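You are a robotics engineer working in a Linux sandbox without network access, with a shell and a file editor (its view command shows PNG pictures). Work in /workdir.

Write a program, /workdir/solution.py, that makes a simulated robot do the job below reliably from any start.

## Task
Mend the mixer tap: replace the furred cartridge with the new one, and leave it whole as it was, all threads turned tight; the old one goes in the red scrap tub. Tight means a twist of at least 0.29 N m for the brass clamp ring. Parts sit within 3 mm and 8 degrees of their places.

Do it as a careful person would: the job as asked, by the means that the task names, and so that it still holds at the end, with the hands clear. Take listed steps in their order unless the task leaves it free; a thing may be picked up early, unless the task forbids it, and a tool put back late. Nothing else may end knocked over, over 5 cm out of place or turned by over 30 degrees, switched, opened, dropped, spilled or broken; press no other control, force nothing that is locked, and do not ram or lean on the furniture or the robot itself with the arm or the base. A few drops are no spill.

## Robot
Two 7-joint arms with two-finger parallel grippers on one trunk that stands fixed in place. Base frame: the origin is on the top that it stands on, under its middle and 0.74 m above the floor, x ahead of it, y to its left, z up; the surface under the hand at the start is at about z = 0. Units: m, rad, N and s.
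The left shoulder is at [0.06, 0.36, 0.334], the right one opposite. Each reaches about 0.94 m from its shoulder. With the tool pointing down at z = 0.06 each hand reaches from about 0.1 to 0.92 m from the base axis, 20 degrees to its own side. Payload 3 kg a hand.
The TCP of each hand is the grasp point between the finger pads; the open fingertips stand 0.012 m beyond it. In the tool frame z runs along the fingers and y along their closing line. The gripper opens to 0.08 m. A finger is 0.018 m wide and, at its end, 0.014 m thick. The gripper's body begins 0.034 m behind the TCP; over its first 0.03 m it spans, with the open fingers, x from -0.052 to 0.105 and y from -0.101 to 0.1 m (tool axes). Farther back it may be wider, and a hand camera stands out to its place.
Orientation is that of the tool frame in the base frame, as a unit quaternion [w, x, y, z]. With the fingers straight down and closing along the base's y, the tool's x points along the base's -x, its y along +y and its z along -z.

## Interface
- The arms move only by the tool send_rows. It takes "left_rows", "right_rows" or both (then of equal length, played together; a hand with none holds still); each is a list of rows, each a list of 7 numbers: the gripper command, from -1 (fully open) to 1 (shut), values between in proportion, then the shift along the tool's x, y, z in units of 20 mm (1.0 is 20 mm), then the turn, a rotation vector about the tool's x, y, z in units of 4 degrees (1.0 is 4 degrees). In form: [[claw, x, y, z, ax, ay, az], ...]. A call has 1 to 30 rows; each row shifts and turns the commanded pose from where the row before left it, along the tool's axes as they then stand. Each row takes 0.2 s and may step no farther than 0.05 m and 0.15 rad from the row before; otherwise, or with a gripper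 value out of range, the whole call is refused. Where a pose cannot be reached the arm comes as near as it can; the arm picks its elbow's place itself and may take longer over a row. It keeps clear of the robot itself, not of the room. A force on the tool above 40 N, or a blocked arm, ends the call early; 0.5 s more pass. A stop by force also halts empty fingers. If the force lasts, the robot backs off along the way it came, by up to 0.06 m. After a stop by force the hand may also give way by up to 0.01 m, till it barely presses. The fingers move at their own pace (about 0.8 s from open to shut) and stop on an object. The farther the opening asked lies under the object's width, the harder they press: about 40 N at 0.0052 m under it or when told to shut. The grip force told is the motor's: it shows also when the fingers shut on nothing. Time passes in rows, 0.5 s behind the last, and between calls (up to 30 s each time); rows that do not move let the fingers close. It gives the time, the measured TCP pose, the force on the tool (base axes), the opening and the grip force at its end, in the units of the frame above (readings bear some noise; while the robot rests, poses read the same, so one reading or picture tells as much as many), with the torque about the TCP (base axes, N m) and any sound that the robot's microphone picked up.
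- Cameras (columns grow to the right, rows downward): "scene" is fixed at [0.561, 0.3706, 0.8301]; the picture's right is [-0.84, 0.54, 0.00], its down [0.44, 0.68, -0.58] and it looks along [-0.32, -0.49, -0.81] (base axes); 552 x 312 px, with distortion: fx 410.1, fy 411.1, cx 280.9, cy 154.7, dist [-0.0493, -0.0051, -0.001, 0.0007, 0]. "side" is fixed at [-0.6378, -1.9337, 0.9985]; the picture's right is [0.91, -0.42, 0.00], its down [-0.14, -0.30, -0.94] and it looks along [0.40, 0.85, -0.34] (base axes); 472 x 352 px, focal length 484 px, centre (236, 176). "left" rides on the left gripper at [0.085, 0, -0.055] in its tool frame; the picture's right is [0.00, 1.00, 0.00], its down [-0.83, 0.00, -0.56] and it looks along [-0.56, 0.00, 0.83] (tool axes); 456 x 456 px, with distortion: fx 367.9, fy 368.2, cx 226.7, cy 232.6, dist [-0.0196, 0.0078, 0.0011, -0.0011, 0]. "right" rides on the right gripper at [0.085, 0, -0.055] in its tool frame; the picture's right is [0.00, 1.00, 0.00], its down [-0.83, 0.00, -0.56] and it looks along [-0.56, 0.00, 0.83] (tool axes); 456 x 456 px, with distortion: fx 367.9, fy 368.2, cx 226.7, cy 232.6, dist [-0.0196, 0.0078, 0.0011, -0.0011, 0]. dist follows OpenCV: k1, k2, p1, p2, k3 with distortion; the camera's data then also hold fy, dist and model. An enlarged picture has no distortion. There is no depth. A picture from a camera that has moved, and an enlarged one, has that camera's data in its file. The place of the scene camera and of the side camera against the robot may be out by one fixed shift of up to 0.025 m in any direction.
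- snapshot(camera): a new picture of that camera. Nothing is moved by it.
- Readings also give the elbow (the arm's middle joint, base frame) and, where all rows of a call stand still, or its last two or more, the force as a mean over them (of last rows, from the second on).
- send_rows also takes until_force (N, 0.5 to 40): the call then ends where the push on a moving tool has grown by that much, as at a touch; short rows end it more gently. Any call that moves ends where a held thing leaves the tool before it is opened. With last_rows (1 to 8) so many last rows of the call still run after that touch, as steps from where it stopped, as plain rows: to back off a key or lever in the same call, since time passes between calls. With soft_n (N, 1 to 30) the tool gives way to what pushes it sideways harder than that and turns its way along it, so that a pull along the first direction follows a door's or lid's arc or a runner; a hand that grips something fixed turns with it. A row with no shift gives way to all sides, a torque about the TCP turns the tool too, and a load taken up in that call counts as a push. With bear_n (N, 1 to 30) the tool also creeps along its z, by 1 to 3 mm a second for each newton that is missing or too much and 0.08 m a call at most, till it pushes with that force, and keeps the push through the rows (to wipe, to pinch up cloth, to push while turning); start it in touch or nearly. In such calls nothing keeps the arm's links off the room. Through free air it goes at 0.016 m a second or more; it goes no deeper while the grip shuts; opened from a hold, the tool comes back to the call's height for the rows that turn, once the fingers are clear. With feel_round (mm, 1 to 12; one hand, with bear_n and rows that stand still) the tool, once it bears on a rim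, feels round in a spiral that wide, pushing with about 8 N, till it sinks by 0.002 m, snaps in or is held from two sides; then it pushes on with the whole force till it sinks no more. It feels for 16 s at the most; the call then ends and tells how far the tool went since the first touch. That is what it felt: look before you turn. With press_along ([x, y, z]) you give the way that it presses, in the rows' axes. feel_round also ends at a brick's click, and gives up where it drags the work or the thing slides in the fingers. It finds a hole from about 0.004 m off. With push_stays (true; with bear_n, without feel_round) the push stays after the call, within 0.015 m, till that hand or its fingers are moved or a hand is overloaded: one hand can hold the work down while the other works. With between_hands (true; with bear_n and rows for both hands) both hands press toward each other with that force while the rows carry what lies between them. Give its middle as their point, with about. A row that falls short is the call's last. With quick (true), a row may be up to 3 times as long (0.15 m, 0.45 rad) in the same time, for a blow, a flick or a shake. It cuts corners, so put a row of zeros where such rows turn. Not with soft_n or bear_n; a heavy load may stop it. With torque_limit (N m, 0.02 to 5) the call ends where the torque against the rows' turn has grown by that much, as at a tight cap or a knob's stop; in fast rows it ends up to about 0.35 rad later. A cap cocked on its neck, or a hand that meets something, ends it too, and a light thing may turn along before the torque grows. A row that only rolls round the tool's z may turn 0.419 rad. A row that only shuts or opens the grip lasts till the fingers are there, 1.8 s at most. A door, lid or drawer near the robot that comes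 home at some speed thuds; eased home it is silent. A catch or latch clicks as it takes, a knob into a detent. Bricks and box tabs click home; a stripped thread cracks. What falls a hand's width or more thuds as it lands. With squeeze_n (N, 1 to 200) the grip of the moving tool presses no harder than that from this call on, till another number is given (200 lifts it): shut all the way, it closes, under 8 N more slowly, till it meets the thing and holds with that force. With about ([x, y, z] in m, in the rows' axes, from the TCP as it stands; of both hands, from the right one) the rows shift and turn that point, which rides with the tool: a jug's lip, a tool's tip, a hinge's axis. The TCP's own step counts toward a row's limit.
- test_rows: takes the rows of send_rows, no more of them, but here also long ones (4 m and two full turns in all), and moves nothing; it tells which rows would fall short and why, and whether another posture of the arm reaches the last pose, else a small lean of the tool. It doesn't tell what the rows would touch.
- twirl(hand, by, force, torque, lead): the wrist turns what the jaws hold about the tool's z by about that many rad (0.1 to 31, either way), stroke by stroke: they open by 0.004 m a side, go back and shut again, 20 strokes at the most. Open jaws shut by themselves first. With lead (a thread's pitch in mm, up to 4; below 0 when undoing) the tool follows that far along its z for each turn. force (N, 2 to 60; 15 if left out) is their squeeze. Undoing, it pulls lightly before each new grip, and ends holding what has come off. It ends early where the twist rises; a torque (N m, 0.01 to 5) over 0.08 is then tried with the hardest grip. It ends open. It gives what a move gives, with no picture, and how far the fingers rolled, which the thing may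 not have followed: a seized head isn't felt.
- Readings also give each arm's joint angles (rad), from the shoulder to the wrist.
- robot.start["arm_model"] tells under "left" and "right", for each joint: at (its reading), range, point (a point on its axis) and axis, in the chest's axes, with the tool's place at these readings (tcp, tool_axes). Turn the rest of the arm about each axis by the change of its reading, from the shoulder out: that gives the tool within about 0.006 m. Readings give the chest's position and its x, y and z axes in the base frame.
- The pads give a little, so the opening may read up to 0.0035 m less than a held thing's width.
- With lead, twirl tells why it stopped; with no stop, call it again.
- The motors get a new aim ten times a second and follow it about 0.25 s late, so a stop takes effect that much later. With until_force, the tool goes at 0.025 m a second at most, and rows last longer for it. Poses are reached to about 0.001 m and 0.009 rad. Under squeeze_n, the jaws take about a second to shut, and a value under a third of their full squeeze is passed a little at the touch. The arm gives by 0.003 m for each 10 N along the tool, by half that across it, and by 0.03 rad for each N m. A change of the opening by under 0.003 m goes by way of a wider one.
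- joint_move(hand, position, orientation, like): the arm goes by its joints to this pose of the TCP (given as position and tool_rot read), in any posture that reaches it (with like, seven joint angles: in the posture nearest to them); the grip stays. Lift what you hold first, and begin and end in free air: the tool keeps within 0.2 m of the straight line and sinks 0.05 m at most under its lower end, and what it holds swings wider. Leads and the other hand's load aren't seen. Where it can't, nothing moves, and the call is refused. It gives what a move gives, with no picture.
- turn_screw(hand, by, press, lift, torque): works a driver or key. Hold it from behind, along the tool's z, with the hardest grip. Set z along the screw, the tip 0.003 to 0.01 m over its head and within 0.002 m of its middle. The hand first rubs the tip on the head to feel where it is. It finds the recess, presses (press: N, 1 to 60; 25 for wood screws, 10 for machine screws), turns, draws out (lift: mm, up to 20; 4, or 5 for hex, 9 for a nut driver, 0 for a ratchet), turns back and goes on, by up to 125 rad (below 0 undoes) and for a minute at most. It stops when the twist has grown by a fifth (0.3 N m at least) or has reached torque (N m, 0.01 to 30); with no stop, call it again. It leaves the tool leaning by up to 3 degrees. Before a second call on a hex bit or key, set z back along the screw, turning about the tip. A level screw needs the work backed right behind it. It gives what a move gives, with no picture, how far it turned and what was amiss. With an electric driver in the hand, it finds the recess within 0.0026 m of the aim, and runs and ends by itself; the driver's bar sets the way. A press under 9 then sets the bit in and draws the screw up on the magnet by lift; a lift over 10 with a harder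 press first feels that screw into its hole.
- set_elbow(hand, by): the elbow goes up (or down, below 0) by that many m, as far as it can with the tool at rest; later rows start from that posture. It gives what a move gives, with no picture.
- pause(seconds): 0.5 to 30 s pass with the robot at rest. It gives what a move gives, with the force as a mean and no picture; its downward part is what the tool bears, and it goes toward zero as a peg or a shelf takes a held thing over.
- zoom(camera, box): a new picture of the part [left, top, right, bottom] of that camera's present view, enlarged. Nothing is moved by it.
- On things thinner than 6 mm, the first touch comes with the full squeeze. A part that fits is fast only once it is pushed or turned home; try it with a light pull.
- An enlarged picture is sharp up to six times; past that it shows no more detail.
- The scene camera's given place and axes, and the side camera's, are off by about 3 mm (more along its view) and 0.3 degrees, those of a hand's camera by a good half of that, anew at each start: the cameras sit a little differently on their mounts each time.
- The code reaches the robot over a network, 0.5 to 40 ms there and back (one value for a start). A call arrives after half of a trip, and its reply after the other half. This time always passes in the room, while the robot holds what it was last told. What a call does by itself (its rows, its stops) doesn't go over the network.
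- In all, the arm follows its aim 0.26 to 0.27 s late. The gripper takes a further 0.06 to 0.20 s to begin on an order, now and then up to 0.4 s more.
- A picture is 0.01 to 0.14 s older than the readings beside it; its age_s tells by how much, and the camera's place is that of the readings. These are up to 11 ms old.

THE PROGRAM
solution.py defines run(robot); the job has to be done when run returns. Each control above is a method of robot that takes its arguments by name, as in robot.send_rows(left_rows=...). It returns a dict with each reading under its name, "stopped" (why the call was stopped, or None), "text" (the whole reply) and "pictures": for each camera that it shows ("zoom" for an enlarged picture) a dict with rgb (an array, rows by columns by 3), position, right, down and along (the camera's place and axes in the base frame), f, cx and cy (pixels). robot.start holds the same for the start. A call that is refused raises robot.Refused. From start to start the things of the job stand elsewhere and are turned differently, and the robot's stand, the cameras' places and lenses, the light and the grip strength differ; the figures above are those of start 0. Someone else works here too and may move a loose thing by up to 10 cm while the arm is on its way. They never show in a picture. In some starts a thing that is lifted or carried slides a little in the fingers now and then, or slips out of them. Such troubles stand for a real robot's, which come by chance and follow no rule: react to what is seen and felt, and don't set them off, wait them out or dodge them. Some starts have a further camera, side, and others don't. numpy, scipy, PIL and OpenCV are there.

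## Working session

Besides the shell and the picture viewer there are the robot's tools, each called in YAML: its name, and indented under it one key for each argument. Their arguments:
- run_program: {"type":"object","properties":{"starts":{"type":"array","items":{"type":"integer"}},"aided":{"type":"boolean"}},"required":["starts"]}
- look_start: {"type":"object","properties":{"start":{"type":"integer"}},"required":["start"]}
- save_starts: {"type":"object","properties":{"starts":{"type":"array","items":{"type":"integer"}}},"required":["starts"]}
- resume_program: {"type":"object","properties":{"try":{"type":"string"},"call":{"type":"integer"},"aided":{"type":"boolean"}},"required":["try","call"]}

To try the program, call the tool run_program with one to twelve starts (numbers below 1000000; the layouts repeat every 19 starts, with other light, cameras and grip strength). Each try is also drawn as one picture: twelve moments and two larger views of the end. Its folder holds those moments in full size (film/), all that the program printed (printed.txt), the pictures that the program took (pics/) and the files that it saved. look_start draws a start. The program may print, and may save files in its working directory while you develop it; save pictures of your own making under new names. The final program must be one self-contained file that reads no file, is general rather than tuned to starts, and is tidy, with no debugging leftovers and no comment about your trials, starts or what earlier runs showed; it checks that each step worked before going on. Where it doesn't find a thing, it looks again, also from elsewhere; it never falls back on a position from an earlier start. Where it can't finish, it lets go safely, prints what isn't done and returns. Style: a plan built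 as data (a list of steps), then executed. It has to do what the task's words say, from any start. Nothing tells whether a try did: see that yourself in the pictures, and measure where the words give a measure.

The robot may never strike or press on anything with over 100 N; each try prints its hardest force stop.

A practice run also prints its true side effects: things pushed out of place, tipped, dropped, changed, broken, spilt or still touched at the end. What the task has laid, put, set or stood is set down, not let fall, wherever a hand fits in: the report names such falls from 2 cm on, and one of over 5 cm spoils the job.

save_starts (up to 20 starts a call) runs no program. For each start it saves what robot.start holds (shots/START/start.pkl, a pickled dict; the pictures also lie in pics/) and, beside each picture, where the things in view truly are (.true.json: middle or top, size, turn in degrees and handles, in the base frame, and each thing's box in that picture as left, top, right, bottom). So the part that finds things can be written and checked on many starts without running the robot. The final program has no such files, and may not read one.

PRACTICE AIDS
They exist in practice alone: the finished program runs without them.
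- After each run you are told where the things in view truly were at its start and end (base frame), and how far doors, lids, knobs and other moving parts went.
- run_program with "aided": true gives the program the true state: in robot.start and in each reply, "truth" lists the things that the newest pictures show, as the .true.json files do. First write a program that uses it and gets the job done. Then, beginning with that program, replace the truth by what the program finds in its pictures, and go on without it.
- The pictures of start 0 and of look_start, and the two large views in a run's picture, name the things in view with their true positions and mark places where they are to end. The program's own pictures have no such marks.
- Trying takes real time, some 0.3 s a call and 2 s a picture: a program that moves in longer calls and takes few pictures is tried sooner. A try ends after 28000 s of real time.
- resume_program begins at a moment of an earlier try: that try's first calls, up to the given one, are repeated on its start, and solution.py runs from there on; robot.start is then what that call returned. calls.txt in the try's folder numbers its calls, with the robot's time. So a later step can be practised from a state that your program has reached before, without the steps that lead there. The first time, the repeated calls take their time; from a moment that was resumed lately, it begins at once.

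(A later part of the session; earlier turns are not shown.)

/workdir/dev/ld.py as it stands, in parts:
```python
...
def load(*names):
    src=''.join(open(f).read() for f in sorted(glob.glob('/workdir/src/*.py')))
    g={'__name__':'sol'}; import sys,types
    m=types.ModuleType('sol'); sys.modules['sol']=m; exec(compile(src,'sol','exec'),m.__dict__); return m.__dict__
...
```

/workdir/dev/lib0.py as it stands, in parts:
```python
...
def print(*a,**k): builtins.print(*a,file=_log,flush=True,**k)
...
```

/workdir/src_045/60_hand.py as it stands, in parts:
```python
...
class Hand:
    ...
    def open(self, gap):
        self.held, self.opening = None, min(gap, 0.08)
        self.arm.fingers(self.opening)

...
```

```bash
cd /workdir && cat src/40_parts.py
```

```text
# ---------------------------------------------------------------- the parts

class Shape:
    """A turned body and the edges that show on it. All is given in mm, with the middle of the foot as the origin.

    The section is a closed list of (radius, height), the circles are (radius, height, x, y), the lines pairs of points,
    and the flanks, whose outline shows from the side, pairs of (radius, height).
    """

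    def __init__(self, section, circles=(), lines=(), flanks=()):
        self.section = np.zeros((400, 160), np.uint8)
        cv2.fillPoly(self.section, [np.int32(np.round(4 * np.array(section) + (0, 20)))], 1)
        self.flanks = flanks
        self.fixed = [self.line(*ends) for ends in lines]
        for radius, height, *middle in circles:
            around = np.array([[*heading(angle), 0.0] for angle in range(0, 360, 15 if middle else 5)])
            self.fixed.append((radius * around + [*(middle or (0, 0)), height], np.cross(UP, around)))
        self.points = np.concatenate([points for points, _ in self.fixed]) / 1000

    @staticmethod
    def line(start, end):
        along = np.subtract(end, start)
        points = np.linspace(start, end, int(np.clip(norm(along), 5, 24)) + 4)[2:-2]
        return points, np.tile(along / norm(along), (len(points), 1))

    def edges(self, eye):
        """The points (m) and the tangents of the edges that an eye sees."""
        found = list(self.fixed)
        for flank, side in product(self.flanks, (1, -1)):
            angle = bearing(eye) + side * np.degrees(np.arccos(min(flank[0][0] / 1000 / norm(eye[:2]), 1.0)))
            found.append(self.line(*([*(radius * heading(angle)), height] for radius, height in flank)))
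        points, tangents = map(np.concatenate, zip(*found))
        seen = self.in_sight(points / 1000, eye)
        return points[seen] / 1000, tangents[seen]

    def in_sight(self, points, eye):
        """Which points the body does not hide from an eye."""
        rays = (eye - points) / np.linalg.norm(eye - points, axis=1, keepdims=True)
        way = 4000 * (points[:, None] + rays[:, None] * np.arange(0.0025, 0.07, 0.001)[:, None])
        rows = np.clip(way[..., 2] + 20.5, 0, 399).astype(int)
        columns = np.clip(np.hypot(way[..., 0], way[..., 1]) + 0.5, 0, 159).astype(int)
        return ~self.section[rows, columns].any(axis=1)


@dataclass(eq=False)
class Hold:
    """A place where the fingers can take a part."""
    width: float                    # between the fingers
    height: float                   # of the TCP
    ahead: float = 0.0              # how far the TCP is from the part's spot
    play: float = 90.0              # how far the fingers may be turned from square
    spare: float = 0.024            # how much wider they are opened
    turn: float = 0.0               # the hand's yaw less the spot's, when the fingers are square

    def pose(self, spot, yaw, pitch=0.0):
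        z = spot[2] + max(self.height, least_height(pitch))
        return pose_at(spot[:2] + self.ahead * heading(spot[3]), z, yaw, pitch)

    def square_yaw(self, spot, near):
        return wrap(spot[3] + self.turn, near, 180) if self.play < 90 else near


@dataclass(eq=False)
class Lie:
    """A way in which a part lies on the table. The part's spot is the point of the table under its middle.

    A hand that has the yaw of a fallen part's spot turns it toward upright by pitching.
    """
    shape: Shape
    holds: list                     # the proper one first, then those for tight places
    angles: tuple = (0, 0, 0)       # how the part is turned: about its own axis, then about x, then about y
    middle: tuple = (0.0, 0.0)      # how far along its axis the middle is, and how high over the table
    tips: tuple = ()                # the hand's pitch before and after each of the turns that stand it up
    favour: float = 0.0             # what its fit to a picture counts more than those of the other lies

    @property
    def directed(self):
        return self.holds[0].play < 90

    @cached_property
    def turn(self):
        return Rotation.from_euler("zxy", self.angles, degrees=True).as_matrix()

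    @property
    def sideways(self):
        return abs(self.turn[2, 2]) < 0.5

    def frame(self, spot):
        """The part's axes and the middle of its foot."""
        turn = turn_z(spot[3]) @ self.turn
        return turn, spot[:3] + self.middle[1] * UP - self.middle[0] * turn[:, 2]

    def points(self, points, spot):
        turn, foot = self.frame(spot)
        return np.asarray(points) @ turn.T + foot

    def hinders(self, hold, spot, yaw, pitch):
        """Whether other places of the part than the hold are in the way of a leaning hand."""
        pose = hold.pose(spot, hold.square_yaw(spot, yaw), pitch)
        x, y, z = ((self.points(self.shape.points, spot) - pose[:3]) @ axes(pose)).T
        return np.any((z < -0.031) & (x > -0.055) | (z < 0.012) & (abs(x) < 0.009) & (abs(y) > hold.width / 2 + 0.002))


CARTRIDGE_BODY = [(0, 0), (17, 0), (17, 38), (11.5, 40), (11.5, 57), (4, 57), (4, 71), (0, 71)]
LEVER_HUB = [(0, 0), (20.3, 0), (20.3, 22), (0, 25)]
DOME_SHELL = [(25, 1), (27, 1), (27, 22), (23, 32), (14, 35), (14, 33), (22, 30), (25, 20)]
STOP_RING_BODY = [(13, 2), (17.5, 2), (17.5, 9.5), (13, 9.5)]
CLAMP_RING_BODY = [(21, 0.5), (23.5, 0.5), (23.5, 16.5), (13, 16.5), (13, 14), (21, 14)]
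HUB_TOP = 0.0263
MOUTH = 0.103
LUG = np.array([0.0195, 0.0, 0.036])
CHROME, RED, BRASS, BLUE, FUR = (0.125, -0.13), (1.1, -0.19), (0.35, -0.88), (-0.21, 0.37), (0.27, -0.42)
QUARTER_TURN, TOPPLE, STEEP_TOPPLE = (-25, 57), (0, 50), (0, 60)


def round_holds(width, height):
    return [Hold(width, height), Hold(width, height, spare=0.01)]


def cartridge_lies():
    upright = Shape(CARTRIDGE_BODY, [(17, 1.9), (17.4, 12.5), (17.2, 38), (12, 40.3), (11.6, 57.7)])
    lying = Shape(CARTRIDGE_BODY, [(17, 0.5), (17.2, 38), (11.8, 57.5)],
                  [((-3, 0, 73), (3, 0, 73)), ((0, -3, 73), (0, 3, 73))],
                  [((17.4, 0), (17.4, 38)), ((12, 40), (12, 57)), ((5.4, 58), (5.4, 72))])
    holds = [Hold(0.034, 0.018, 0.011, 15), Hold(0.034, 0.018, 0.011, 0, 0.01), Hold(0.024, 0.018, -0.018, 0, 0.01),
             Hold(0.01, 0.018, -0.038, 20, 0.014)]
    return [Lie(upright, [Hold(0.024, 0.052), Hold(0.01, 0.073)]),
            Lie(lying, holds, (0, 0, -90), (0.033, 0.017), [QUARTER_TURN])]


def cartridge_leans():
    """The ways in which a cartridge rests askew in the mouth of the tap. Their spot is in the middle of the mouth."""
    shape, leans = cartridge_lies()[1].shape, []
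    for tilt in range(30, 80, 12):
        (cos, sin), (width, along) = heading(tilt), (0.024, 0.05) if tilt < 50 else (0.034, 0.025)
        hold = Hold(width, along * cos + 0.017 * sin + 0.004, (0.014 - along) * sin, 60, 0.04)
        leans.append(Lie(shape, [hold], (0, 0, -tilt), (0.014, 0.014 * cos + 0.017 * sin), [QUARTER_TURN]))
    return leans


def lever_lies():
    upright = Shape(LEVER_HUB, [(20.7, 1.7), (20.8, 23.2), (2.8, 26.3, -4, 5), (2.8, 26.3, -4, -5)],
                    [((22, y, 25.5), (84, y, 32)) for y in (-9.3, 9.3)])
    socket = [(5, 5, 0), (-5, 5, 0), (-5, -5, 0), (5, -5, 0), (5, 5, 0)]
    inverted = Shape(LEVER_HUB, [(21, 0)],
                     [((22, y, 15), (87, y, 28)) for y in (-9.3, 9.3)] + list(zip(socket, socket[1:])))
    lies = [Lie(upright, [Hold(0.042, 0.0145, play=35), Hold(0.019, 0.024, 0.05, 0, 0.012)]),
            Lie(inverted, [Hold(0.042, 0.0285, 0.0, 0, 0.034), Hold(0.042, 0.0285, spare=0.014)],
                (90, -4.2, 180), (0.0, 0.026), [QUARTER_TURN, TOPPLE])]
    for side in (1, -1):
        edges = [((22, -9 * side, low), (87, -9 * side, high)) for low, high in ((15, 28), (25.5, 32))]
        lying = Shape(LEVER_HUB, [(21, 0), (20.5, 24)], edges, [((21, 0), (21, 23))])
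        lies.append(Lie(lying, [Hold(0.042, 0.024, 0.01, 0, 0.034), Hold(0.025, 0.028, 0.0, 20, 0.02, 90)],
                        (97.6 * side, 0, -90), (0.012, 0.021), [TOPPLE]))
    return lies


def dome_lies():
    upright = Shape(DOME_SHELL, [(27.6, 2.6), (27.8, 22.3), (23.6, 32.8), (13.4, 35.8)])
    inverted = Shape(DOME_SHELL, [(28.4, 3), (25.5, 3), (20.7, 33), (13.5, 34)])
    on_edge = Shape(DOME_SHELL, [(28.1, 1), (25.5, 1), (23.8, 33)],
                    flanks=[((28.1, 1), (28.1, 22)), ((28.1, 22), (23.8, 33))])
    return [Lie(upright, round_holds(0.054, 0.019)),
            Lie(inverted, round_holds(0.054, 0.024), (0, 0, 180), (0.0, 0.034), [QUARTER_TURN, STEEP_TOPPLE]),
            Lie(on_edge, [Hold(0.054, 0.029, 0.005, 10)], (0, 0, -104), (0.017, 0.027), [STEEP_TOPPLE])]


def stop_ring_lies():
    upright = Shape(STOP_RING_BODY, [(17.9, 2.1), (17.9, 10.4), (12.4, 10.1), (12.5, 2.8)])
    on_edge = Shape(STOP_RING_BODY, [(17.9, 1.2), (17.9, 10.2)], flanks=[((17.9, 1), (17.9, 10.4))])
    return [Lie(upright, round_holds(0.035, 0.0135)),
            Lie(on_edge, [Hold(0.035, 0.021, 0.0, 10), Hold(0.009, 0.028, 0.0, 30, 0.024, 90)],
                (0, 0, -90), (0.0057, 0.0178), [TOPPLE])]


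def clamp_ring_lies():
    upright = Shape(CLAMP_RING_BODY, [(24, 0.5), (24.5, 17), (12.7, 17.4), (12.9, 13.9)])
    inverted = Shape(CLAMP_RING_BODY, [(24, 0.3), (20.6, 0.3), (20.6, 13.5), (12.8, 13.7)])
    on_edge = Shape(CLAMP_RING_BODY, [(24, 0.3), (24, 16.7), (20.6, 0.3), (12.8, 16.7)],
                    flanks=[((24.2, 0), (24.2, 17))])
    return [Lie(upright, round_holds(0.047, 0.0165)),
            Lie(inverted, round_holds(0.047, 0.017), (0, 0, 180), (0.0, 0.0165), [QUARTER_TURN, TOPPLE], favour=0.12),
            Lie(on_edge, [Hold(0.047, 0.026, 0.0, 10), Hold(0.016, 0.04, 0.0, 30, 0.024, 90)],
                (0, 0, -90), (0.008, 0.024), [TOPPLE])]


@dataclass(eq=False)
class Part:
    """A part of the tap. Its spot is [x, y, z, yaw]; the yaw points along the handle or at the lug."""
    name: str
    lies: list          # the ways in which it can lie, upright first
    colour: tuple       # its tint against the table's
    face: tuple         # the inner radius, outer radius and height of what is seen from above
    radius: float
    height: float
    seat: float         # the height of its foot in the tap
    snaps: bool = False
    threaded: bool = False
    keyed: bool = False
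    has_stem: bool = False
    handle: float = 0.0
    bore: float = 0.0   # the width of the hole in its top
    leans: tuple = ()   # the ways in which it can rest askew on the tap
    place: str = "tap"
    spot: np.ndarray = None
    misses: int = 0     # how often it has been looked for in vain

    def __post_init__(self):
        self.lie = self.upright = self.lies[0]
        self.hold = self.upright.holds[0]
        self.width, self.grip = self.hold.width, self.hold.height

    @property
    def fallen(self):
        return self.lie is not self.upright

    def outline(self, spot):
        """Points that span the part's underside."""
        levels = (0.0, self.height) if self.fallen else (0.0,)
        rims = [[*(self.radius * heading(angle)), z] for angle in range(0, 360, 30) for z in levels]
        handle = [[x, y, 0.01] for x in np.arange(0.03, self.handle + 0.005, 0.015) for y in (-0.01, 0.01)]
        points = self.lie.points([[0.0, 0.0, 0.0], *rims, *handle], spot)
        return np.c_[points[:, :2], np.maximum(points[:, 2], spot[2])]

    def rim(self, spot):
        """Points on the outer part of the upright part's face."""
        inner, outer, height = self.face
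        radii = np.linspace(max(inner, 0.6 * outer), outer, 4)
        return placed([[*(radius * heading(angle)), height] for radius in radii for angle in range(0, 360, 10)], spot)

    def crest(self):
        """A few points on top of the part's round body."""
        own = self.lie.shape.points
        points = self.lie.points(own[np.hypot(own[:, 0], own[:, 1]) < self.radius + 0.002], self.spot)
        top = points[points[:, 2] > points[:, 2].max() - 0.0015]
        return (0.8 * top + 0.2 * top.mean(axis=0))[::1 + len(top) // 12]

    def block(self):
        ends = self.lie.points([(0, 0, 0), (max(self.handle - 0.015, 0), 0, self.height)], self.spot)
        return Block(*ends[:, :2], self.radius, ends[:, 2].max() + self.radius * norm(self.lie.turn[:2, 2]))


def make_parts():
    cartridge, leans = ((0.0, 0.016, 0.035), 0.02, 0.073, 0.081), cartridge_leans()
    return {
        "lever": Part("lever", lever_lies(), CHROME, (0.0, 0.018, 0.024), 0.021, 0.034, 0.139,
                      snaps=True, keyed=True, handle=0.09),
        "dome": Part("chrome dome", dome_lies(), CHROME, (0.0, 0.024, 0.03), 0.027, 0.034, 0.103,
                     snaps=True, bore=0.028),
        "stop ring": Part("red stop ring", stop_ring_lies(), RED, (0.013, 0.017, 0.009), 0.018, 0.009, 0.121),
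        "clamp ring": Part("brass clamp ring", clamp_ring_lies(), BRASS, (0.014, 0.023, 0.016), 0.024, 0.016, 0.105,
                           threaded=True),
        "old cartridge": Part("furred cartridge", cartridge_lies(), FUR, *cartridge, has_stem=True, leans=leans),
        "new cartridge": Part("new cartridge", cartridge_lies(), BLUE, *cartridge, has_stem=True, leans=leans,
                              keyed=True, place="table"),
    }


# ---------------------------------------------------------------- seeing the parts

def has_colour(rgb, colour, table_tint):
    """How well colours agree with a part's, from 0 to 1."""
    seen, colour = tint(rgb) - table_tint, np.array(colour) / norm(colour) ** 2
    along, across = seen @ colour, abs(seen @ (colour[1], -colour[0]))
    return (np.clip(2.5 * along - 0.75 - 2 * across, 0, 1) * (along < 3)).astype(np.float32)


def is_table(rgb, table_tint):
    return np.linalg.norm(tint(rgb) - table_tint, axis=-1) < 0.06


def likely_places(view, part, table_tint, anyhow=False):
    """The places on the table where a view shows a ring or disc of the part's size and colour, the likeliest first.

    If the part may lie anyhow, a small patch of its colour will do.
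    """
    step, (inner, outer, height) = 0.0015, part.face
    grid = patch(view.on_level(view.middle, height)[0], 1.1 * view.eye[2], step)
    rgb = view.colours(grid, cv2.GaussianBlur(view.rgb, (0, 0), 0.7))
    own, table = has_colour(rgb, part.colour, table_tint), np.float32(is_table(rgb, table_tint))
    radius = np.linalg.norm(patch((0, 0, 0), part.radius + 0.018, step), axis=-1)
    face, hole, core, outside = (zone / max(zone.sum(), 1) for zone in (
        (radius >= inner) & (radius <= outer), radius < inner - 0.004, radius < 0.011, radius > part.radius + 0.008))
    zones = [face - 0.5 * hole] + anyhow * [0.8 * core]
    score = np.max([cv2.filter2D(own, -1, zone - outside) for zone in zones], axis=0)
    score *= view.shows(grid, 8) * (0.6 + 0.4 * cv2.filter2D(table, -1, outside))
    return [grid[tuple(index)] * (1, 1, 0) for index in peaks(score, 0.33, 21, 8)]


def fit_edges(view, shape, frame, spans):
    """Moves a shape within the given spans until its edges lie on those of the picture.

    frame(state) gives the shape's axes and origin. Gives the state and the share of the edges that are seen.
    """
    image = np.log(cv2.GaussianBlur(view.rgb, (0, 0), 0.8) + 20)
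    spans, state = np.array(spans, float), np.zeros(len(spans))
    side = min(int(round(6000 ** (1 / len(spans)))) // 2, 10)
    grid = np.array(list(product(np.linspace(-1, 1, 2 * side + 1), repeat=len(spans))))
    offsets = np.arange(-160, 161) * 0.5

    def pixels(at, points):
        turn, origin = frame(at)
        return view.project(points @ turn.T + origin)

    for share in (1.0, 0.4, 0.15, 0.06):
        turn, origin = frame(state)
        points, tangents = shape.edges((view.eye - origin) @ turn)
        shown = view.shows(points @ turn.T + origin, 4)
        if shown.sum() < 15:
            return state, 0.0
        points = points[shown]
        here = pixels(state, points)
        normals = (pixels(state, points + 1e-4 * tangents[shown]) - here)[:, ::-1] * (1, -1)
        normals /= np.linalg.norm(normals, axis=1, keepdims=True) + 1e-12
        slopes = np.array([np.sum((pixels(state + step, points) - here) * normals, axis=1)
                           for step in np.diag(0.01 * spans)])
        across = sample(image, here[:, None] + offsets[:, None] * normals[:, None])
        strength = np.linalg.norm(ndimage.gaussian_filter1d(across, 1.5, axis=1, order=1), axis=-1)
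        edges = strength / (strength + 0.03) * (strength / (ndimage.maximum_filter1d(strength, 9, axis=1) + 1e-9)) ** 2
        shifts = 200 * share * slopes
        blur = max(1.0, 0.4 * np.sqrt(np.mean(np.sum(shifts ** 2, axis=0))) / side)
        smooth = ndimage.gaussian_filter1d(edges, blur, axis=1)
        index = np.clip(np.round(grid @ shifts).astype(int) + 160, 0, 320)
        trials = state + grid * share * spans
        nearness = 1 - 0.03 * np.mean((trials / spans) ** 2, axis=1)
        scores = smooth[np.arange(len(points)), index].mean(axis=1) * nearness
        state = trials[scores.argmax()]
    found = ndimage.maximum_filter1d(edges, 7, axis=1)[np.arange(len(points)), index[scores.argmax()]]
    return state, float(np.mean(found > 0.2))


def fit_spot(view, lie, spot, shift, turn=0.0):
    """The spot near the given one where a part that lies in a given way fits a picture best."""
    def moved(state):
        return spot + (state[0], state[1], 0.0, state[2] if turn else 0.0)

    spans = [shift, shift] + [turn] * bool(turn)
    return moved(fit_edges(view, lie.shape, lambda state: lie.frame(moved(state)), spans)[0])


def lug_yaw(view, shape, spot):
    """Where a standing cartridge's lug points: square to a side of the stem, where something pale stands out."""
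    image = np.log(cv2.GaussianBlur(view.rgb, (0, 0), 0.7) + 20)
    strip = np.array([[[x, y, 0.0725] for y in np.linspace(-0.0032, 0.0032, 17)]
                      for x in np.arange(0.0028, 0.0058, 0.0001)])

    def straightness(yaw):
        profile = view.colours(placed(strip, changed(spot, yaw=yaw)), image).mean(axis=1)
        return np.linalg.norm(profile[2:] - profile[:-2], axis=-1).max()

    def standing_out(yaw):
        if not shape.in_sight(turn_z(yaw)[None] @ LUG, view.eye - spot[:3])[0]:
            return 0.05
        lug, *sides = (view.colours(placed(patch(LUG, 0.0008, 0.0004), changed(spot, yaw=yaw + turn))).mean(axis=(0, 1))
                       for turn in (0, 24, -24))
        return min(min(blueness(side) - blueness(lug), log_rgb(lug).min() - log_rgb(side).min()) for side in sides)

    sides = np.array([straightness(yaw) for yaw in range(360)]).reshape(4, 90).sum(axis=0)
    square = ndimage.gaussian_filter1d(sides, 2, mode="wrap").argmax()
    return float(max(square + np.arange(0, 360, 90), key=standing_out))


def lever_by_dots(view, place, reach=0.012):
    """The spot of a lever that stands near a place, as the dots on its hub tell it; None if they are not seen."""
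    dots = find_dots(view, place + HUB_TOP * UP, reach)
    if dots is None:
        return None
    yaw = bearing(dots[1] - dots[0]) - 90
    return np.r_[dots.mean(axis=0)[:2] - DOTS[0, 0] * heading(yaw), place[2], yaw]


def tipped_lever(view, seat):
    """The spot at which to take a lever that has tipped over on the stem; None if its dots do not show that."""
    spot = lever_by_dots(view, seat[:3], 0.04)
    if spot is None or norm(offset := spot[:2] - seat[:2]) < 0.012:
        return None
    return np.r_[seat[:2] + 0.75 * offset, seat[2] + 0.3 * norm(offset), wrap(spot[3], seat[3])]


def measure(view, part, lie, guess):
    """The spot of a part that lies in a given way near a guessed spot; None for a lever whose dots are not seen."""
    if lie is not part.upright:
        return fit_spot(view, lie, guess, 0.004, 5 * lie.directed)
    if part.handle:
        spot = lever_by_dots(view, guess[:3])
        return None if spot is None else fit_spot(view, lie, spot, 0.002, 8)
    spot = fit_spot(view, lie, guess, 0.005)
    return changed(spot, yaw=lug_yaw(view, lie.shape, spot)) if part.keyed else spot


def grain_of(view, blur):
    """The direction of a picture's edges, as vectors at twice their angle; blur is given in pixels."""
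    image = np.log(cv2.GaussianBlur(view.rgb, (0, 0), 1.0) + 20)
    grain = np.sum((np.gradient(image, axis=1) + 1j * np.gradient(image, axis=0)) ** 2, axis=-1)
    grain /= abs(grain) + 0.0008
    return cv2.GaussianBlur(np.dstack([grain.real, grain.imag]), (0, 0), blur)


def agreement(view, grain, lie, spot, shifts=np.zeros((1, 2)), every=1):
    """How well the edges of a lie run with the grain of a picture, when moved by each of the shifts (pixels)."""
    turn, origin = lie.frame(spot)
    points, tangents = (found[::every] for found in lie.shape.edges((view.eye - origin) @ turn))
    here, onward = (view.project((points + step * tangents) @ turn.T + origin) for step in (0.0, 1e-4))
    across = np.exp(2j * np.angle((onward - here) @ (1j, -1)))
    found = sample(grain, here + shifts[..., None, :], cv2.BORDER_CONSTANT)
    return np.tensordot(found, np.c_[across.real, across.imag]) / len(points)


def recognise(view, part, place):
    """The way in which a part lies near a place, in an enlarged view: a score from 0 to 1, the lie and the spot."""
    scale = view.focal[0] / norm(view.eye - place)
    coarse, fine = grain_of(view, 0.0012 * scale), grain_of(view, 0.0004 * scale)
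    places = patch(place, 0.016 + part.handle / 2, 0.0025)
    shifts = view.project(places + 0.02 * UP) - view.project(place + 0.02 * UP)
    fits = []
    for lie in part.lies:
        yaws = part.spot[3] + np.arange(-180, 180, 4) if lie.directed else [part.spot[3]]
        scores = np.array([agreement(view, coarse, lie, np.r_[place, yaw], shifts, 3) for yaw in yaws])
        for yaw, *index in peaks(scores, 0.85 * scores.max(), 3, 4):
            if (spot := measure(view, part, lie, np.r_[places[tuple(index)], yaws[yaw]])) is not None:
                unturned = 0.015 * (heading(spot[3]) @ heading(part.spot[3]) - 1)
                fits.append((agreement(view, fine, lie, spot)[0] + lie.favour + unturned, lie, spot))
    return max(fits, key=lambda fit: fit[0], default=(0.0, None, None))


def recognise_lean(view, part, seat, table_tint):
    """The lie and the spot of a part that rests askew in the tap; None if it fits better upright, or is not there."""
    grain = grain_of(view, 0.0012 * view.focal[0] / norm(view.eye - seat[:3]))
    spine = np.linspace(0.014, 0.054, 20)[:, None] * UP
    fits = [(agreement(view, grain, part.upright, seat)[0], None)]
    for lie, yaw in product(part.leans, range(0, 360, 5)):
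        spot = changed(seat, z=MOUTH, yaw=yaw)
        if has_colour(view.colours(lie.points(spine, spot)), part.colour, table_tint).mean() > 0.85:
            fits.append((agreement(view, grain, lie, spot)[0], (lie, spot)))
    return max(fits, key=lambda fit: fit[0])[1]


def measure_in_hand(view, part, pose, foot, twist):
    """How far a held part has slid along the tool's x and z, and the share of its edges that are seen."""
    def frame(state):
        dx, dz, turn = np.r_[state, 0.0][:3]
        return axes(pose) @ DOWN @ turn_z(twist + turn), pose[:3] + axes(pose) @ (foot + (dx, 0.0, dz))

    state, seen = fit_edges(view, part.upright.shape, frame, [0.005, 0.011] + [6] * bool(part.handle))
    return np.array([state[0], 0.0, state[1]]), seen


def measure_on_tap(view, part, seat):
    """How high over its seat a part is found on the tap's axis, and the share of its edges that are seen."""
    def frame(rise, state):
        return turn_z(seat[3]), seat[:3] + (state[0], state[1], rise + state[2])

    fits = [(rise, *fit_edges(view, part.upright.shape, partial(frame, rise), (0.0006, 0.0006, 0.007)))
            for rise in (0, 0.01, 0.02, 0.03)]
    rise, state, seen = max(fits, key=lambda fit: fit[2] - 2 * fit[0])
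    return rise + state[2], seen
```

```bash
cd /workdir && python3 - <<'EOF'
from PIL import Image, ImageDraw
names=['035_zoom','058_left','059_zoom','076_left','077_zoom','099_left','100_zoom','128_left','133_left','206_left','227_left','232_left','244_left','322_left','344_left','942_left']
W=Image.new('RGB',(4*400,4*400))
for i,n in enumerate(names):
    im=Image.open(f'runs/045_start87/pics/{n}.png').convert('RGB').resize((400,400)); ImageDraw.Draw(im).text((5,5),n,fill=(255,255,0)); W.paste(im,(i%4*400,i//4*400))
W.save('/tmp/m87.png')
EOF
sed -n 36,60p runs/045_start87/calls.txt | tr '\n' ';'
```

```text
36 36.0 s send_rows;37 38.2 s send_rows;38 39.0 s send_rows;39 39.7 s send_rows;40 41.4 s send_rows;41 43.9 s send_rows;42 45.8 s send_rows;43 47.1 s send_rows;44 48.3 s send_rows;45 48.3 s test_rows;46 49.4 s send_rows;47 49.5 s test_rows;48 50.2 s send_rows;49 51.2 s send_rows;50 51.2 s snapshot;51 51.2 s zoom;52 52.3 s send_rows;53 52.3 s test_rows;54 53.5 s send_rows;55 54.6 s send_rows;56 55.3 s send_rows;57 57.5 s send_rows;58 58.2 s send_rows;59 59.6 s send_rows;60 61.8 s send_rows;
```

View /tmp/m87.png

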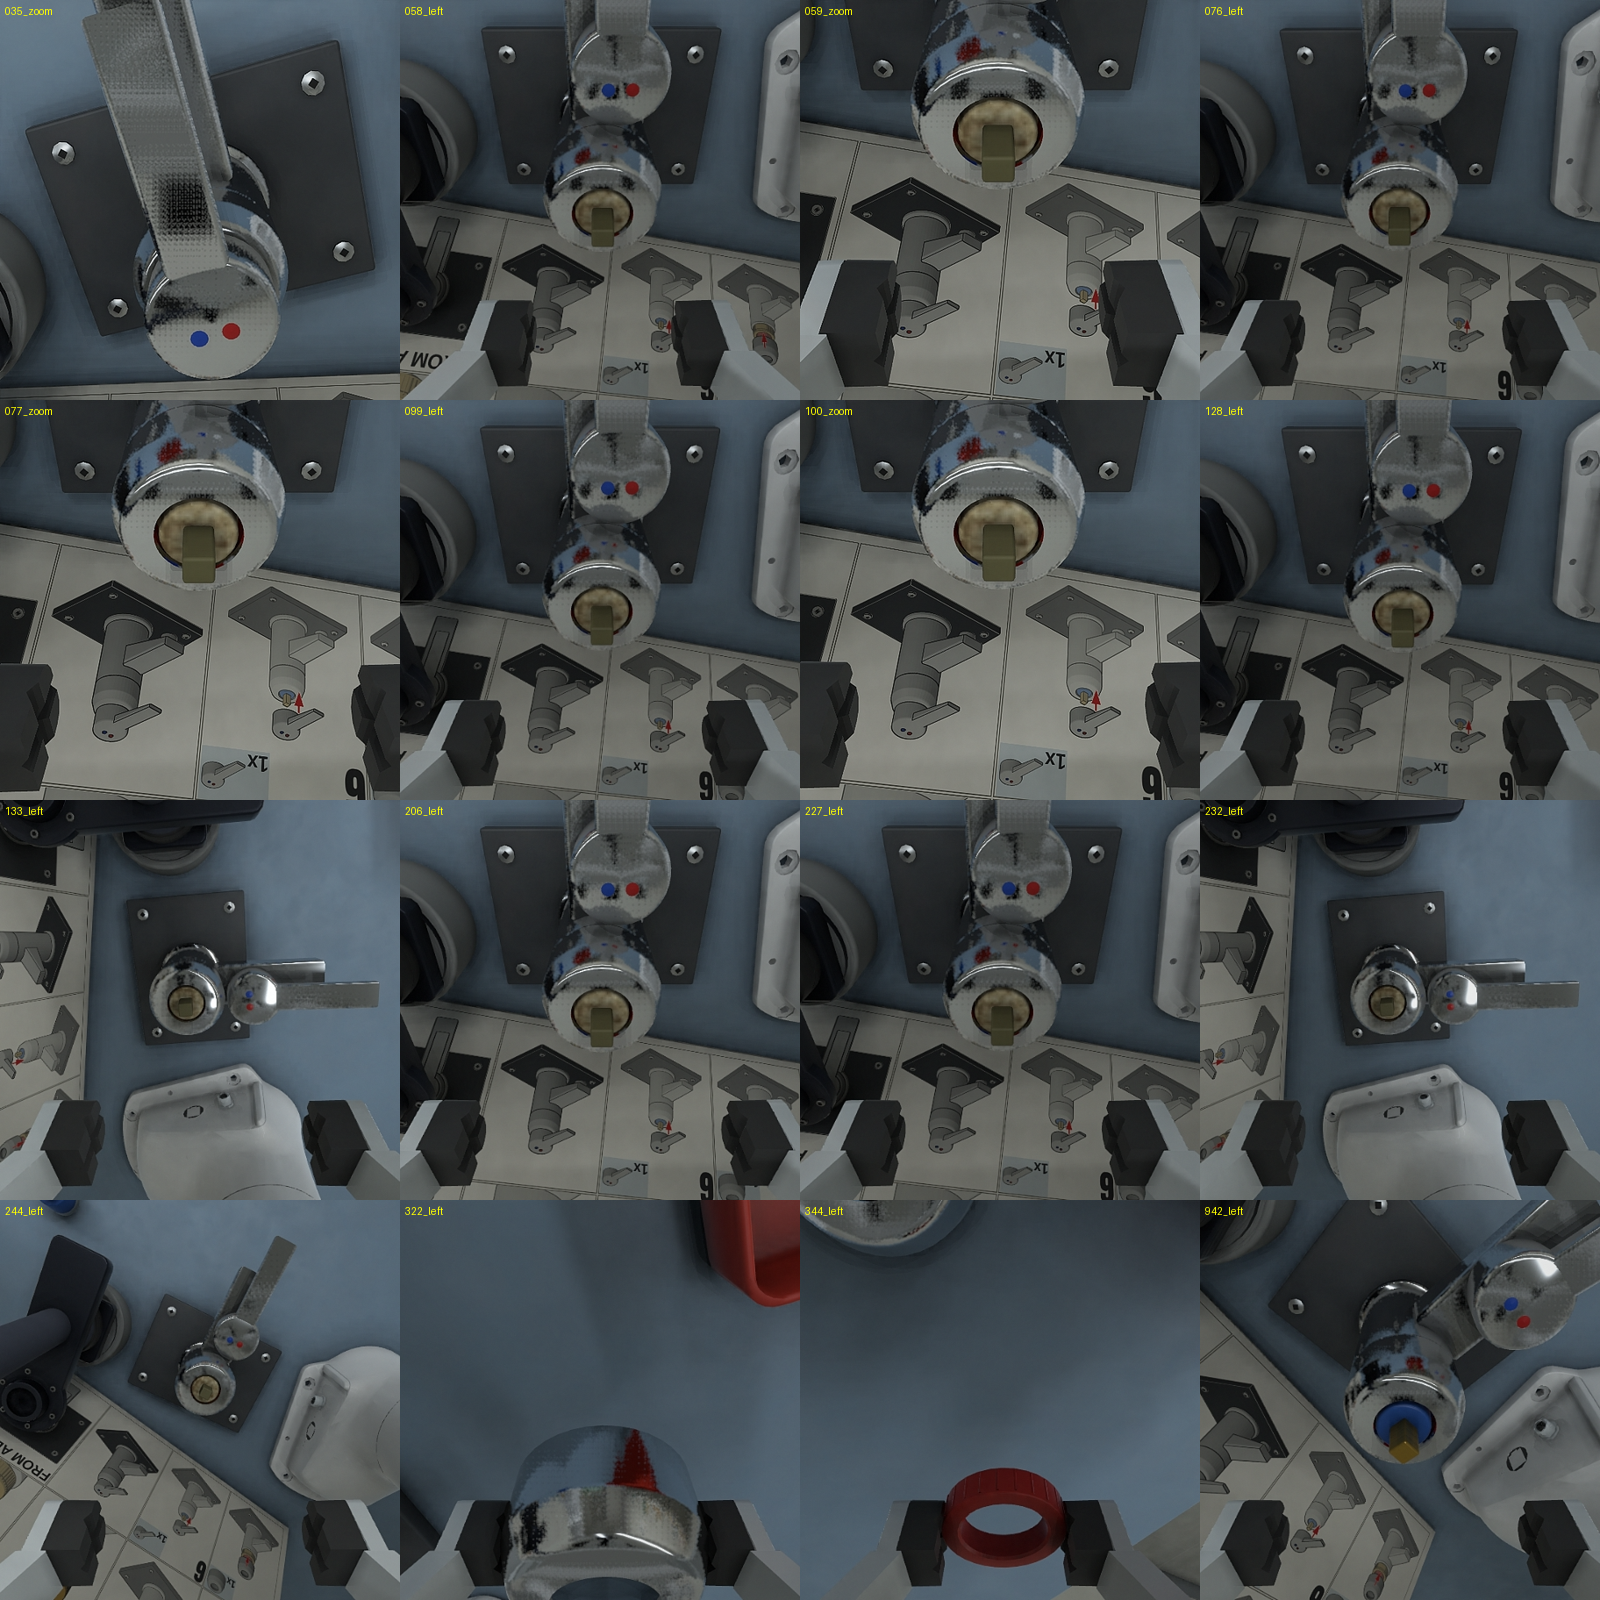

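```bash
cd /workdir && python3 - <<'EOF'
import json,glob,numpy as np
for run in ('045_start88','045_start89'):
    print(run)
    for f in sorted(glob.glob(f'runs/{run}/pics/*_left.json')):
        d=json.load(open(f)); r=d['right']; print(f[-13:-10],np.round(d['position'],3),round(np.degrees(np.arctan2(r[1],r[0]))-90,1),end=' | ')
    print()
EOF
cat src/20_view.py src/30_tap.py
```

```text
045_start88
000 [0.468 0.086 0.414] 0.0 | 005 [0.42  0.36  0.581] -0.2 | 008 [0.329 0.119 0.58 ] -45.0 | 013 [ 0.21 -0.08  0.58] -79.9 | 019 [0.264 0.002 0.339] -2.6 | 024 [0.291 0.058 0.34 ] -52.6 | 030 [0.353 0.073 0.34 ] -102.5 | 035 [0.402 0.034 0.34 ] -152.5 | 056 [ 0.305 -0.139  0.131] -29.2 | 083 [0.334 0.214 0.135] -40.7 | 108 [0.365 0.278 0.13 ] -27.7 | 197 [0.373 0.405 0.133] -4.2 | 219 [ 0.031 -0.116  0.36 ] -60.5 | 237 [ 0.056 -0.078  0.171] -90.7 | 239 [ 0.056 -0.078  0.171] -90.7 | 249 [ 0.056 -0.106  0.358] -90.6 | 251 [ 0.056 -0.106  0.358] -90.6 | 255 [ 0.206 -0.062  0.355] -70.9 | 263 [ 0.193 -0.036  0.196] -72.0 | 277 [0.266 0.046 0.255] -31.8 | 288 [0.267 0.045 0.255] -31.9 | 295 [0.374 0.394 0.143] 5.7 | 308 [0.288 0.065 0.256] -52.1 | 319 [0.289 0.069 0.254] -52.1 | 444 [0.287 0.067 0.256] -51.9 | 451 [0.354 0.236 0.137] 2.0 | 464 [0.262 0.031 0.255] -21.6 | 478 [0.261 0.031 0.254] -21.6 | 485 [0.336 0.218 0.158] -40.8 | 499 [0.288 0.066 0.255] -52.2 | 510 [0.287 0.069 0.252] -52.2 | 517 [ 0.304 -0.138  0.155] -29.2 | 529 [ 0.254 -0.003  0.256] 0.6 | 539 [0.254 0.    0.251] 1.1 | 
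045_start89
000 [0.45  0.144 0.448] -0.0 | 005 [0.419 0.36  0.58 ] -0.1 | 008 [0.329 0.12  0.58 ] -45.2 | 013 [ 0.21 -0.08  0.58] -80.1 | 019 [0.26  0.004 0.34 ] -2.8 | 024 [0.289 0.059 0.34 ] -52.9 | 030 [0.35  0.073 0.34 ] -102.8 | 035 [0.4   0.034 0.34 ] -152.5 | 059 [0.356 0.197 0.129] -41.2 | 085 [ 0.351 -0.081  0.135] -68.7 | 113 [0.366 0.28  0.129] -27.9 | 196 [0.44  0.31  0.133] -20.2 | 214 [ 0.036 -0.111  0.358] -70.4 | 232 [ 0.056 -0.075  0.172] -90.5 | 234 [ 0.056 -0.075  0.172] -90.5 | 244 [ 0.055 -0.106  0.358] -90.4 | 246 [ 0.055 -0.106  0.358] -90.4 | 250 [ 0.206 -0.036  0.356] -70.1 | 259 [ 0.16  -0.145  0.197] 40.6 | 274 [0.275 0.058 0.256] -41.4 | 285 [0.277 0.057 0.255] -41.9 | 293 [0.436 0.297 0.14 ] -10.0 | 306 [0.287 0.068 0.255] -52.1 | 317 [0.287 0.068 0.255] -52.1 | 444 [0.288 0.068 0.256] -51.8 | 451 [0.364 0.281 0.135] -27.2 | 463 [0.288 0.068 0.256] -52.2 | 474 [0.287 0.069 0.254] -52.2 | 481 [ 0.35  -0.08   0.159] -68.2 | 495 [0.288 0.067 0.256] -52.1 | 504 [0.286 0.068 0.251] -51.7 | 511 [0.354 0.199 0.156] -41.2 | 525 [0.254 0.001 0.256] 0.2 | 535 [0.254 0.001 0.251] 0.3 | 


# ---------------------------------------------------------------- pictures

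class View:
    """A picture with its camera's geometry. The mount is the camera's small shift (m) and turn (rad) on the hand."""

    def __init__(self, picture, mount=np.zeros(6)):
        self.picture = picture
        self.rgb = np.asarray(picture["rgb"], np.float32)
        self.focal = np.array([picture["f"], picture.get("fy") or picture["f"]])
        self.middle = np.array([picture["cx"], picture["cy"]]) - 0.5
        self.lens = np.zeros(5) if picture.get("dist") is None else np.array(picture["dist"], float)
        self.size = np.array(self.rgb.shape[1::-1])
        self.remount(mount)

    def remount(self, mount):
        given = np.column_stack([self.picture[name] for name in ("right", "down", "along")])
        self.eye = np.array(self.picture["position"]) + given @ mount[:3]
        self.axes = given @ Rotation.from_rotvec(mount[3:]).as_matrix()

    def project(self, points):
        local = (np.asarray(points) - self.eye) @ self.axes
        x, y = np.moveaxis(np.clip(local[..., :2] / np.maximum(local[..., 2:], 1e-3), -2, 2), -1, 0)
        k1, k2, p1, p2, k3 = self.lens
        r2 = x * x + y * y
        swell = 1 + r2 * (k1 + r2 * (k2 + r2 * k3))
        bent = np.stack([x * swell + 2 * p1 * x * y + p2 * (r2 + 2 * x * x),
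                         y * swell + 2 * p2 * x * y + p1 * (r2 + 2 * y * y)], axis=-1)
        return self.middle + self.focal * bent

    def on_level(self, pixels, z):
        """The points at height z that are seen at these pixels."""
        flat = (np.reshape(pixels, (-1, 1, 2)) - self.middle) / self.focal
        flat = cv2.undistortPoints(flat, np.eye(3), self.lens).reshape(-1, 2)
        rays = np.c_[flat, np.ones(len(flat))] @ self.axes.T
        return self.eye + rays * ((z - self.eye[2]) / np.minimum(rays[:, 2], -1e-3))[:, None]

    def shows(self, points, border=2):
        pixels = self.project(points)
        return np.all((pixels >= border) & (pixels <= self.size - 1 - border), axis=-1)

    def colours(self, points, image=None):
        return sample(self.rgb if image is None else image, self.project(points))

    def box_round(self, point, radius):
        """The square of the picture that holds a ball, for an enlargement."""
        half = np.clip(self.focal[0] * radius / max((point - self.eye) @ self.axes[:, 2], 0.02), 38, min(self.size) / 2)
        centre = np.clip(self.project(point), half, self.size - half)
        return [int(round(v)) for v in (*(centre - half), *(centre + half))]


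def sample(image, pixels, border=cv2.BORDER_REPLICATE):
    """The image's values at fractional pixels, for an array of pixels of any shape."""
    flat = np.asarray(pixels, np.float32).reshape(-1, 2)
    padded = np.resize(flat, (-(-len(flat) // 512), 512, 2))
    values = cv2.remap(image, padded, None, cv2.INTER_LINEAR, borderMode=border)
    return values.reshape(-1, *image.shape[2:])[:len(flat)].reshape(*np.shape(pixels)[:-1], *image.shape[2:])


def patch(centre, half, step):
    """A level square of points round a centre."""
    offsets = np.arange(-round(half / step), round(half / step) + 1) * step
    return np.asarray(centre) + np.stack(np.broadcast_arrays(offsets[:, None], offsets[None, :], 0.0), axis=-1)


def log_rgb(rgb):
    return np.moveaxis(np.log(np.maximum(rgb, 0) + 8), -1, 0)


def brightness(rgb):
    return log_rgb(rgb).mean(axis=0)


def redness(rgb):
    red, green, blue = log_rgb(rgb)
    return red - np.maximum(green, blue)


def blueness(rgb):
    red, green, blue = log_rgb(rgb)
    return blue - (red + green) / 2


def tint(rgb):
    red, green, blue = log_rgb(rgb)
    return np.stack([red - green, blue - green], axis=-1)


# ---------------------------------------------------------------- finding the tap and the tub

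SCREWS = np.array([[x, y, 0.017] for x in (-0.044, 0.044) for y in (-0.064, 0.064)])
DOTS = np.array([[-0.004, -0.005, 0.1653], [-0.004, 0.005, 0.1653]])
PLATE = np.array([0.12, 0.16, 0.012])
TUB = np.array([0.13, 0.1, 0.04])
TUB_CORNERS = np.array([[-0.06, -0.045, 0.0], [0.06, -0.045, 0.0], [0.06, 0.045, 0.0], [-0.06, 0.045, 0.0]])
TUB_FLOOR = 0.004


def placed(points, spot):
    """Points of a thing in the base frame, for the thing's spot [x, y, z, yaw]."""
    return np.asarray(points) @ turn_z(spot[3]).T + spot[:3]


def blob(image, radius):
    """How much each place stands out from its surroundings, for a blob of that radius (pixels)."""
    image = image.astype(np.float32)
    return cv2.GaussianBlur(image, (0, 0), 0.55 * radius) - cv2.GaussianBlur(image, (0, 0), 1.6 * radius)


def peaks(score, least, spacing, count):
    found = np.argwhere((score == ndimage.maximum_filter(score, spacing)) & (score > least))
    return found[np.argsort(-score[tuple(found.T)])[:count]]


def find_plates(view):
    """The likely spots of the tap's dark plate with its bright screws, up to a half turn, as (score, spot)."""
    step = 0.0015
    grid = patch(view.on_level(view.middle, SCREWS[0, 2])[0], 0.5, step)
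    light = brightness(view.colours(grid)).astype(np.float32)
    usual = np.median(light[view.shows(grid)])
    darkness = usual - cv2.medianBlur(np.uint8(light * 40), 15) / 40
    heads = grid[tuple(peaks(blob(light, 0.004 / step) * (darkness > 0.2) * view.shows(grid), 0.1, 7, 60).T)]
    plate = np.array([[x, y, PLATE[2]] for x in np.linspace(-0.052, 0.052, 9) for y in np.linspace(-0.072, 0.072, 11)])
    rim = np.array([[x, y, 0.0] for x in (-0.04, 0, 0.04) for y in (-0.095, 0.095)])
    found = []
    for first, second in permutations(heads, 2):
        for a, b in ((0, 1), (0, 2), (1, 3), (0, 3), (1, 2)):
            if abs(norm(second - first) - norm(SCREWS[b] - SCREWS[a])) < 0.004:
                yaw = bearing(second - first) - bearing(SCREWS[b] - SCREWS[a])
                spot = np.r_[(first + second) / 2 - turn_z(yaw) @ (SCREWS[a] + SCREWS[b]) / 2, yaw]
                misses = np.linalg.norm(placed(SCREWS, spot)[:, None] - heads, axis=-1).min(axis=1)
                inside = view.colours(placed(plate, spot))
                shade = np.percentile(brightness(inside), 30)
                plain = (abs(brightness(inside) - shade) < 0.17) & (np.linalg.norm(tint(inside), axis=-1) < 0.22)
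                edged = np.mean(brightness(view.colours(placed(rim, spot))) > shade + 0.25)
                score = np.sum(misses < 0.004) + 4 * plain.mean() * (shade < usual - 0.25) + 2 * edged
                found.append((score, spot))
    distinct = []
    for score, spot in sorted(found, key=lambda entry: -entry[0]):
        if score > 5 and all(norm(spot[:2] - other[:2]) > 0.01 for _, other in distinct):
            distinct.append((score, spot))
    return distinct[:4]


def centroid(grid, weights):
    return np.tensordot(weights, grid, 2) / weights.sum()


def find_screw(view, near, reach):
    """The middle of the dark recess in a bright screw head, or None."""
    step = 0.0002
    grid = patch(near, reach + 0.005, step)
    light = brightness(view.colours(grid)).astype(np.float32)
    radius = np.linalg.norm(patch((0, 0, 0), 0.006, step), axis=-1)
    model = np.select([radius < 0.002, radius < 0.005], [0.0, 1.0], 0.3).astype(np.float32)
    match = cv2.matchTemplate(light, model, cv2.TM_CCOEFF_NORMED)
    middle = grid[tuple(np.array(np.unravel_index(match.argmax(), match.shape)) + len(model) // 2)]
    if match.max() < 0.55 or not view.shows(middle, 14):
        return None
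    radius = np.linalg.norm(grid - middle, axis=-1)
    level = (light[radius < 0.001].mean() + np.percentile(light[(radius > 0.003) & (radius < 0.004)], 25)) / 2
    weights = np.clip((level - light) / 0.2 + 0.5, 0, 1) * (radius < 0.003)
    return centroid(grid, weights) if weights.sum() > 20 else None


def find_dots(view, near, reach):
    """The red and the blue dot on a lever's hub, or None."""
    step = max(0.0002, reach / 200)
    grid = patch(near, reach + 0.008, step)
    rgb = view.colours(grid)
    marks = (redness(rgb), blueness(rgb))
    scores = [blob(mark, 0.0026 / step) * view.shows(grid, 6) for mark in marks]
    reds, blues = (map(tuple, peaks(score, 0.07, int(0.004 / step), 8)) for score in scores)
    pairs = [(scores[0][red] * scores[1][blue], red, blue) for red, blue in product(reds, blues)
             if abs(norm(grid[red] - grid[blue]) - norm(DOTS[1] - DOTS[0])) < 0.0016]
    if not pairs:
        return None
    dots = []
    for mark, index in zip(marks, max(pairs)[1:]):
        radius = np.linalg.norm(grid - grid[index], axis=-1)
        inner, outer = np.median(mark[radius < 0.0015]), np.median(mark[(radius > 0.0036) & (radius < 0.005)])
        if inner - outer < 0.12:
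            return None
        dots.append(centroid(grid, np.clip((mark - outer) / (inner - outer) * 5 - 1.5, 0, 1) * (radius < 0.004)))
    return np.array(dots)


def tap_marks(view, tap):
    """The screws and dots that a view shows of a roughly known tap, as (point on the tap, pixel)."""
    found = [(screw, find_screw(view, placed(screw, tap), 0.008)) for screw in SCREWS]
    dots = find_dots(view, placed(DOTS.mean(axis=0), tap), 0.016)
    found += [] if dots is None else list(zip(DOTS, dots))
    return [(point, view.project(seen)) for point, seen in found if seen is not None]


def adjust_tap(views, tap):
    """The tap's spot and the camera's mount that best explain the marks in views from several sides."""
    marks = [(view, point, pixel) for view in views for point, pixel in tap_marks(view, tap)]
    if len(marks) < 8:
        raise Trouble("too few of the tap's screws and dots are in sight")

    def misses(state):
        for view in views:
            view.remount(state[4:])
        seen = [(view.project(placed(point, state[:4])) - pixel) / (0.001 * view.focal) for view, point, pixel in marks]
        return np.r_[np.ravel(seen), 2 * state[2] / 0.001, 2 * state[4:] / (0.0015, 0.0015, 0.002, 0.003, 0.003, 0.003)]

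    fit = least_squares(misses, np.r_[tap, np.zeros(6)], loss="soft_l1", f_scale=2.0, x_scale="jac")
    if np.median(abs(fit.fun)) > 1.5:
        raise Trouble("the views of the tap disagree")
    return fit.x[:4], fit.x[4:]


def find_tub(view):
    """The spot of the red tub (its yaw is that of the long side), or None."""
    red = ndimage.binary_opening(redness(cv2.GaussianBlur(view.rgb, (0, 0), 1.0)) > 0.25, iterations=2)
    labels, count = ndimage.label(red)
    for label in range(1, count + 1):
        corners = view.on_level(np.argwhere(labels == label)[:, ::-1], 0.8 * TUB[2])
        middle, sides, angle = cv2.minAreaRect(np.float32(corners[:, :2] * 1000))
        if np.all(abs(np.sort(sides)[::-1] / 1000 - TUB[:2]) < 0.018):
            return np.array([middle[0] / 1000, middle[1] / 1000, 0.0, angle + 90 * (sides[1] > sides[0])])
    return None
```

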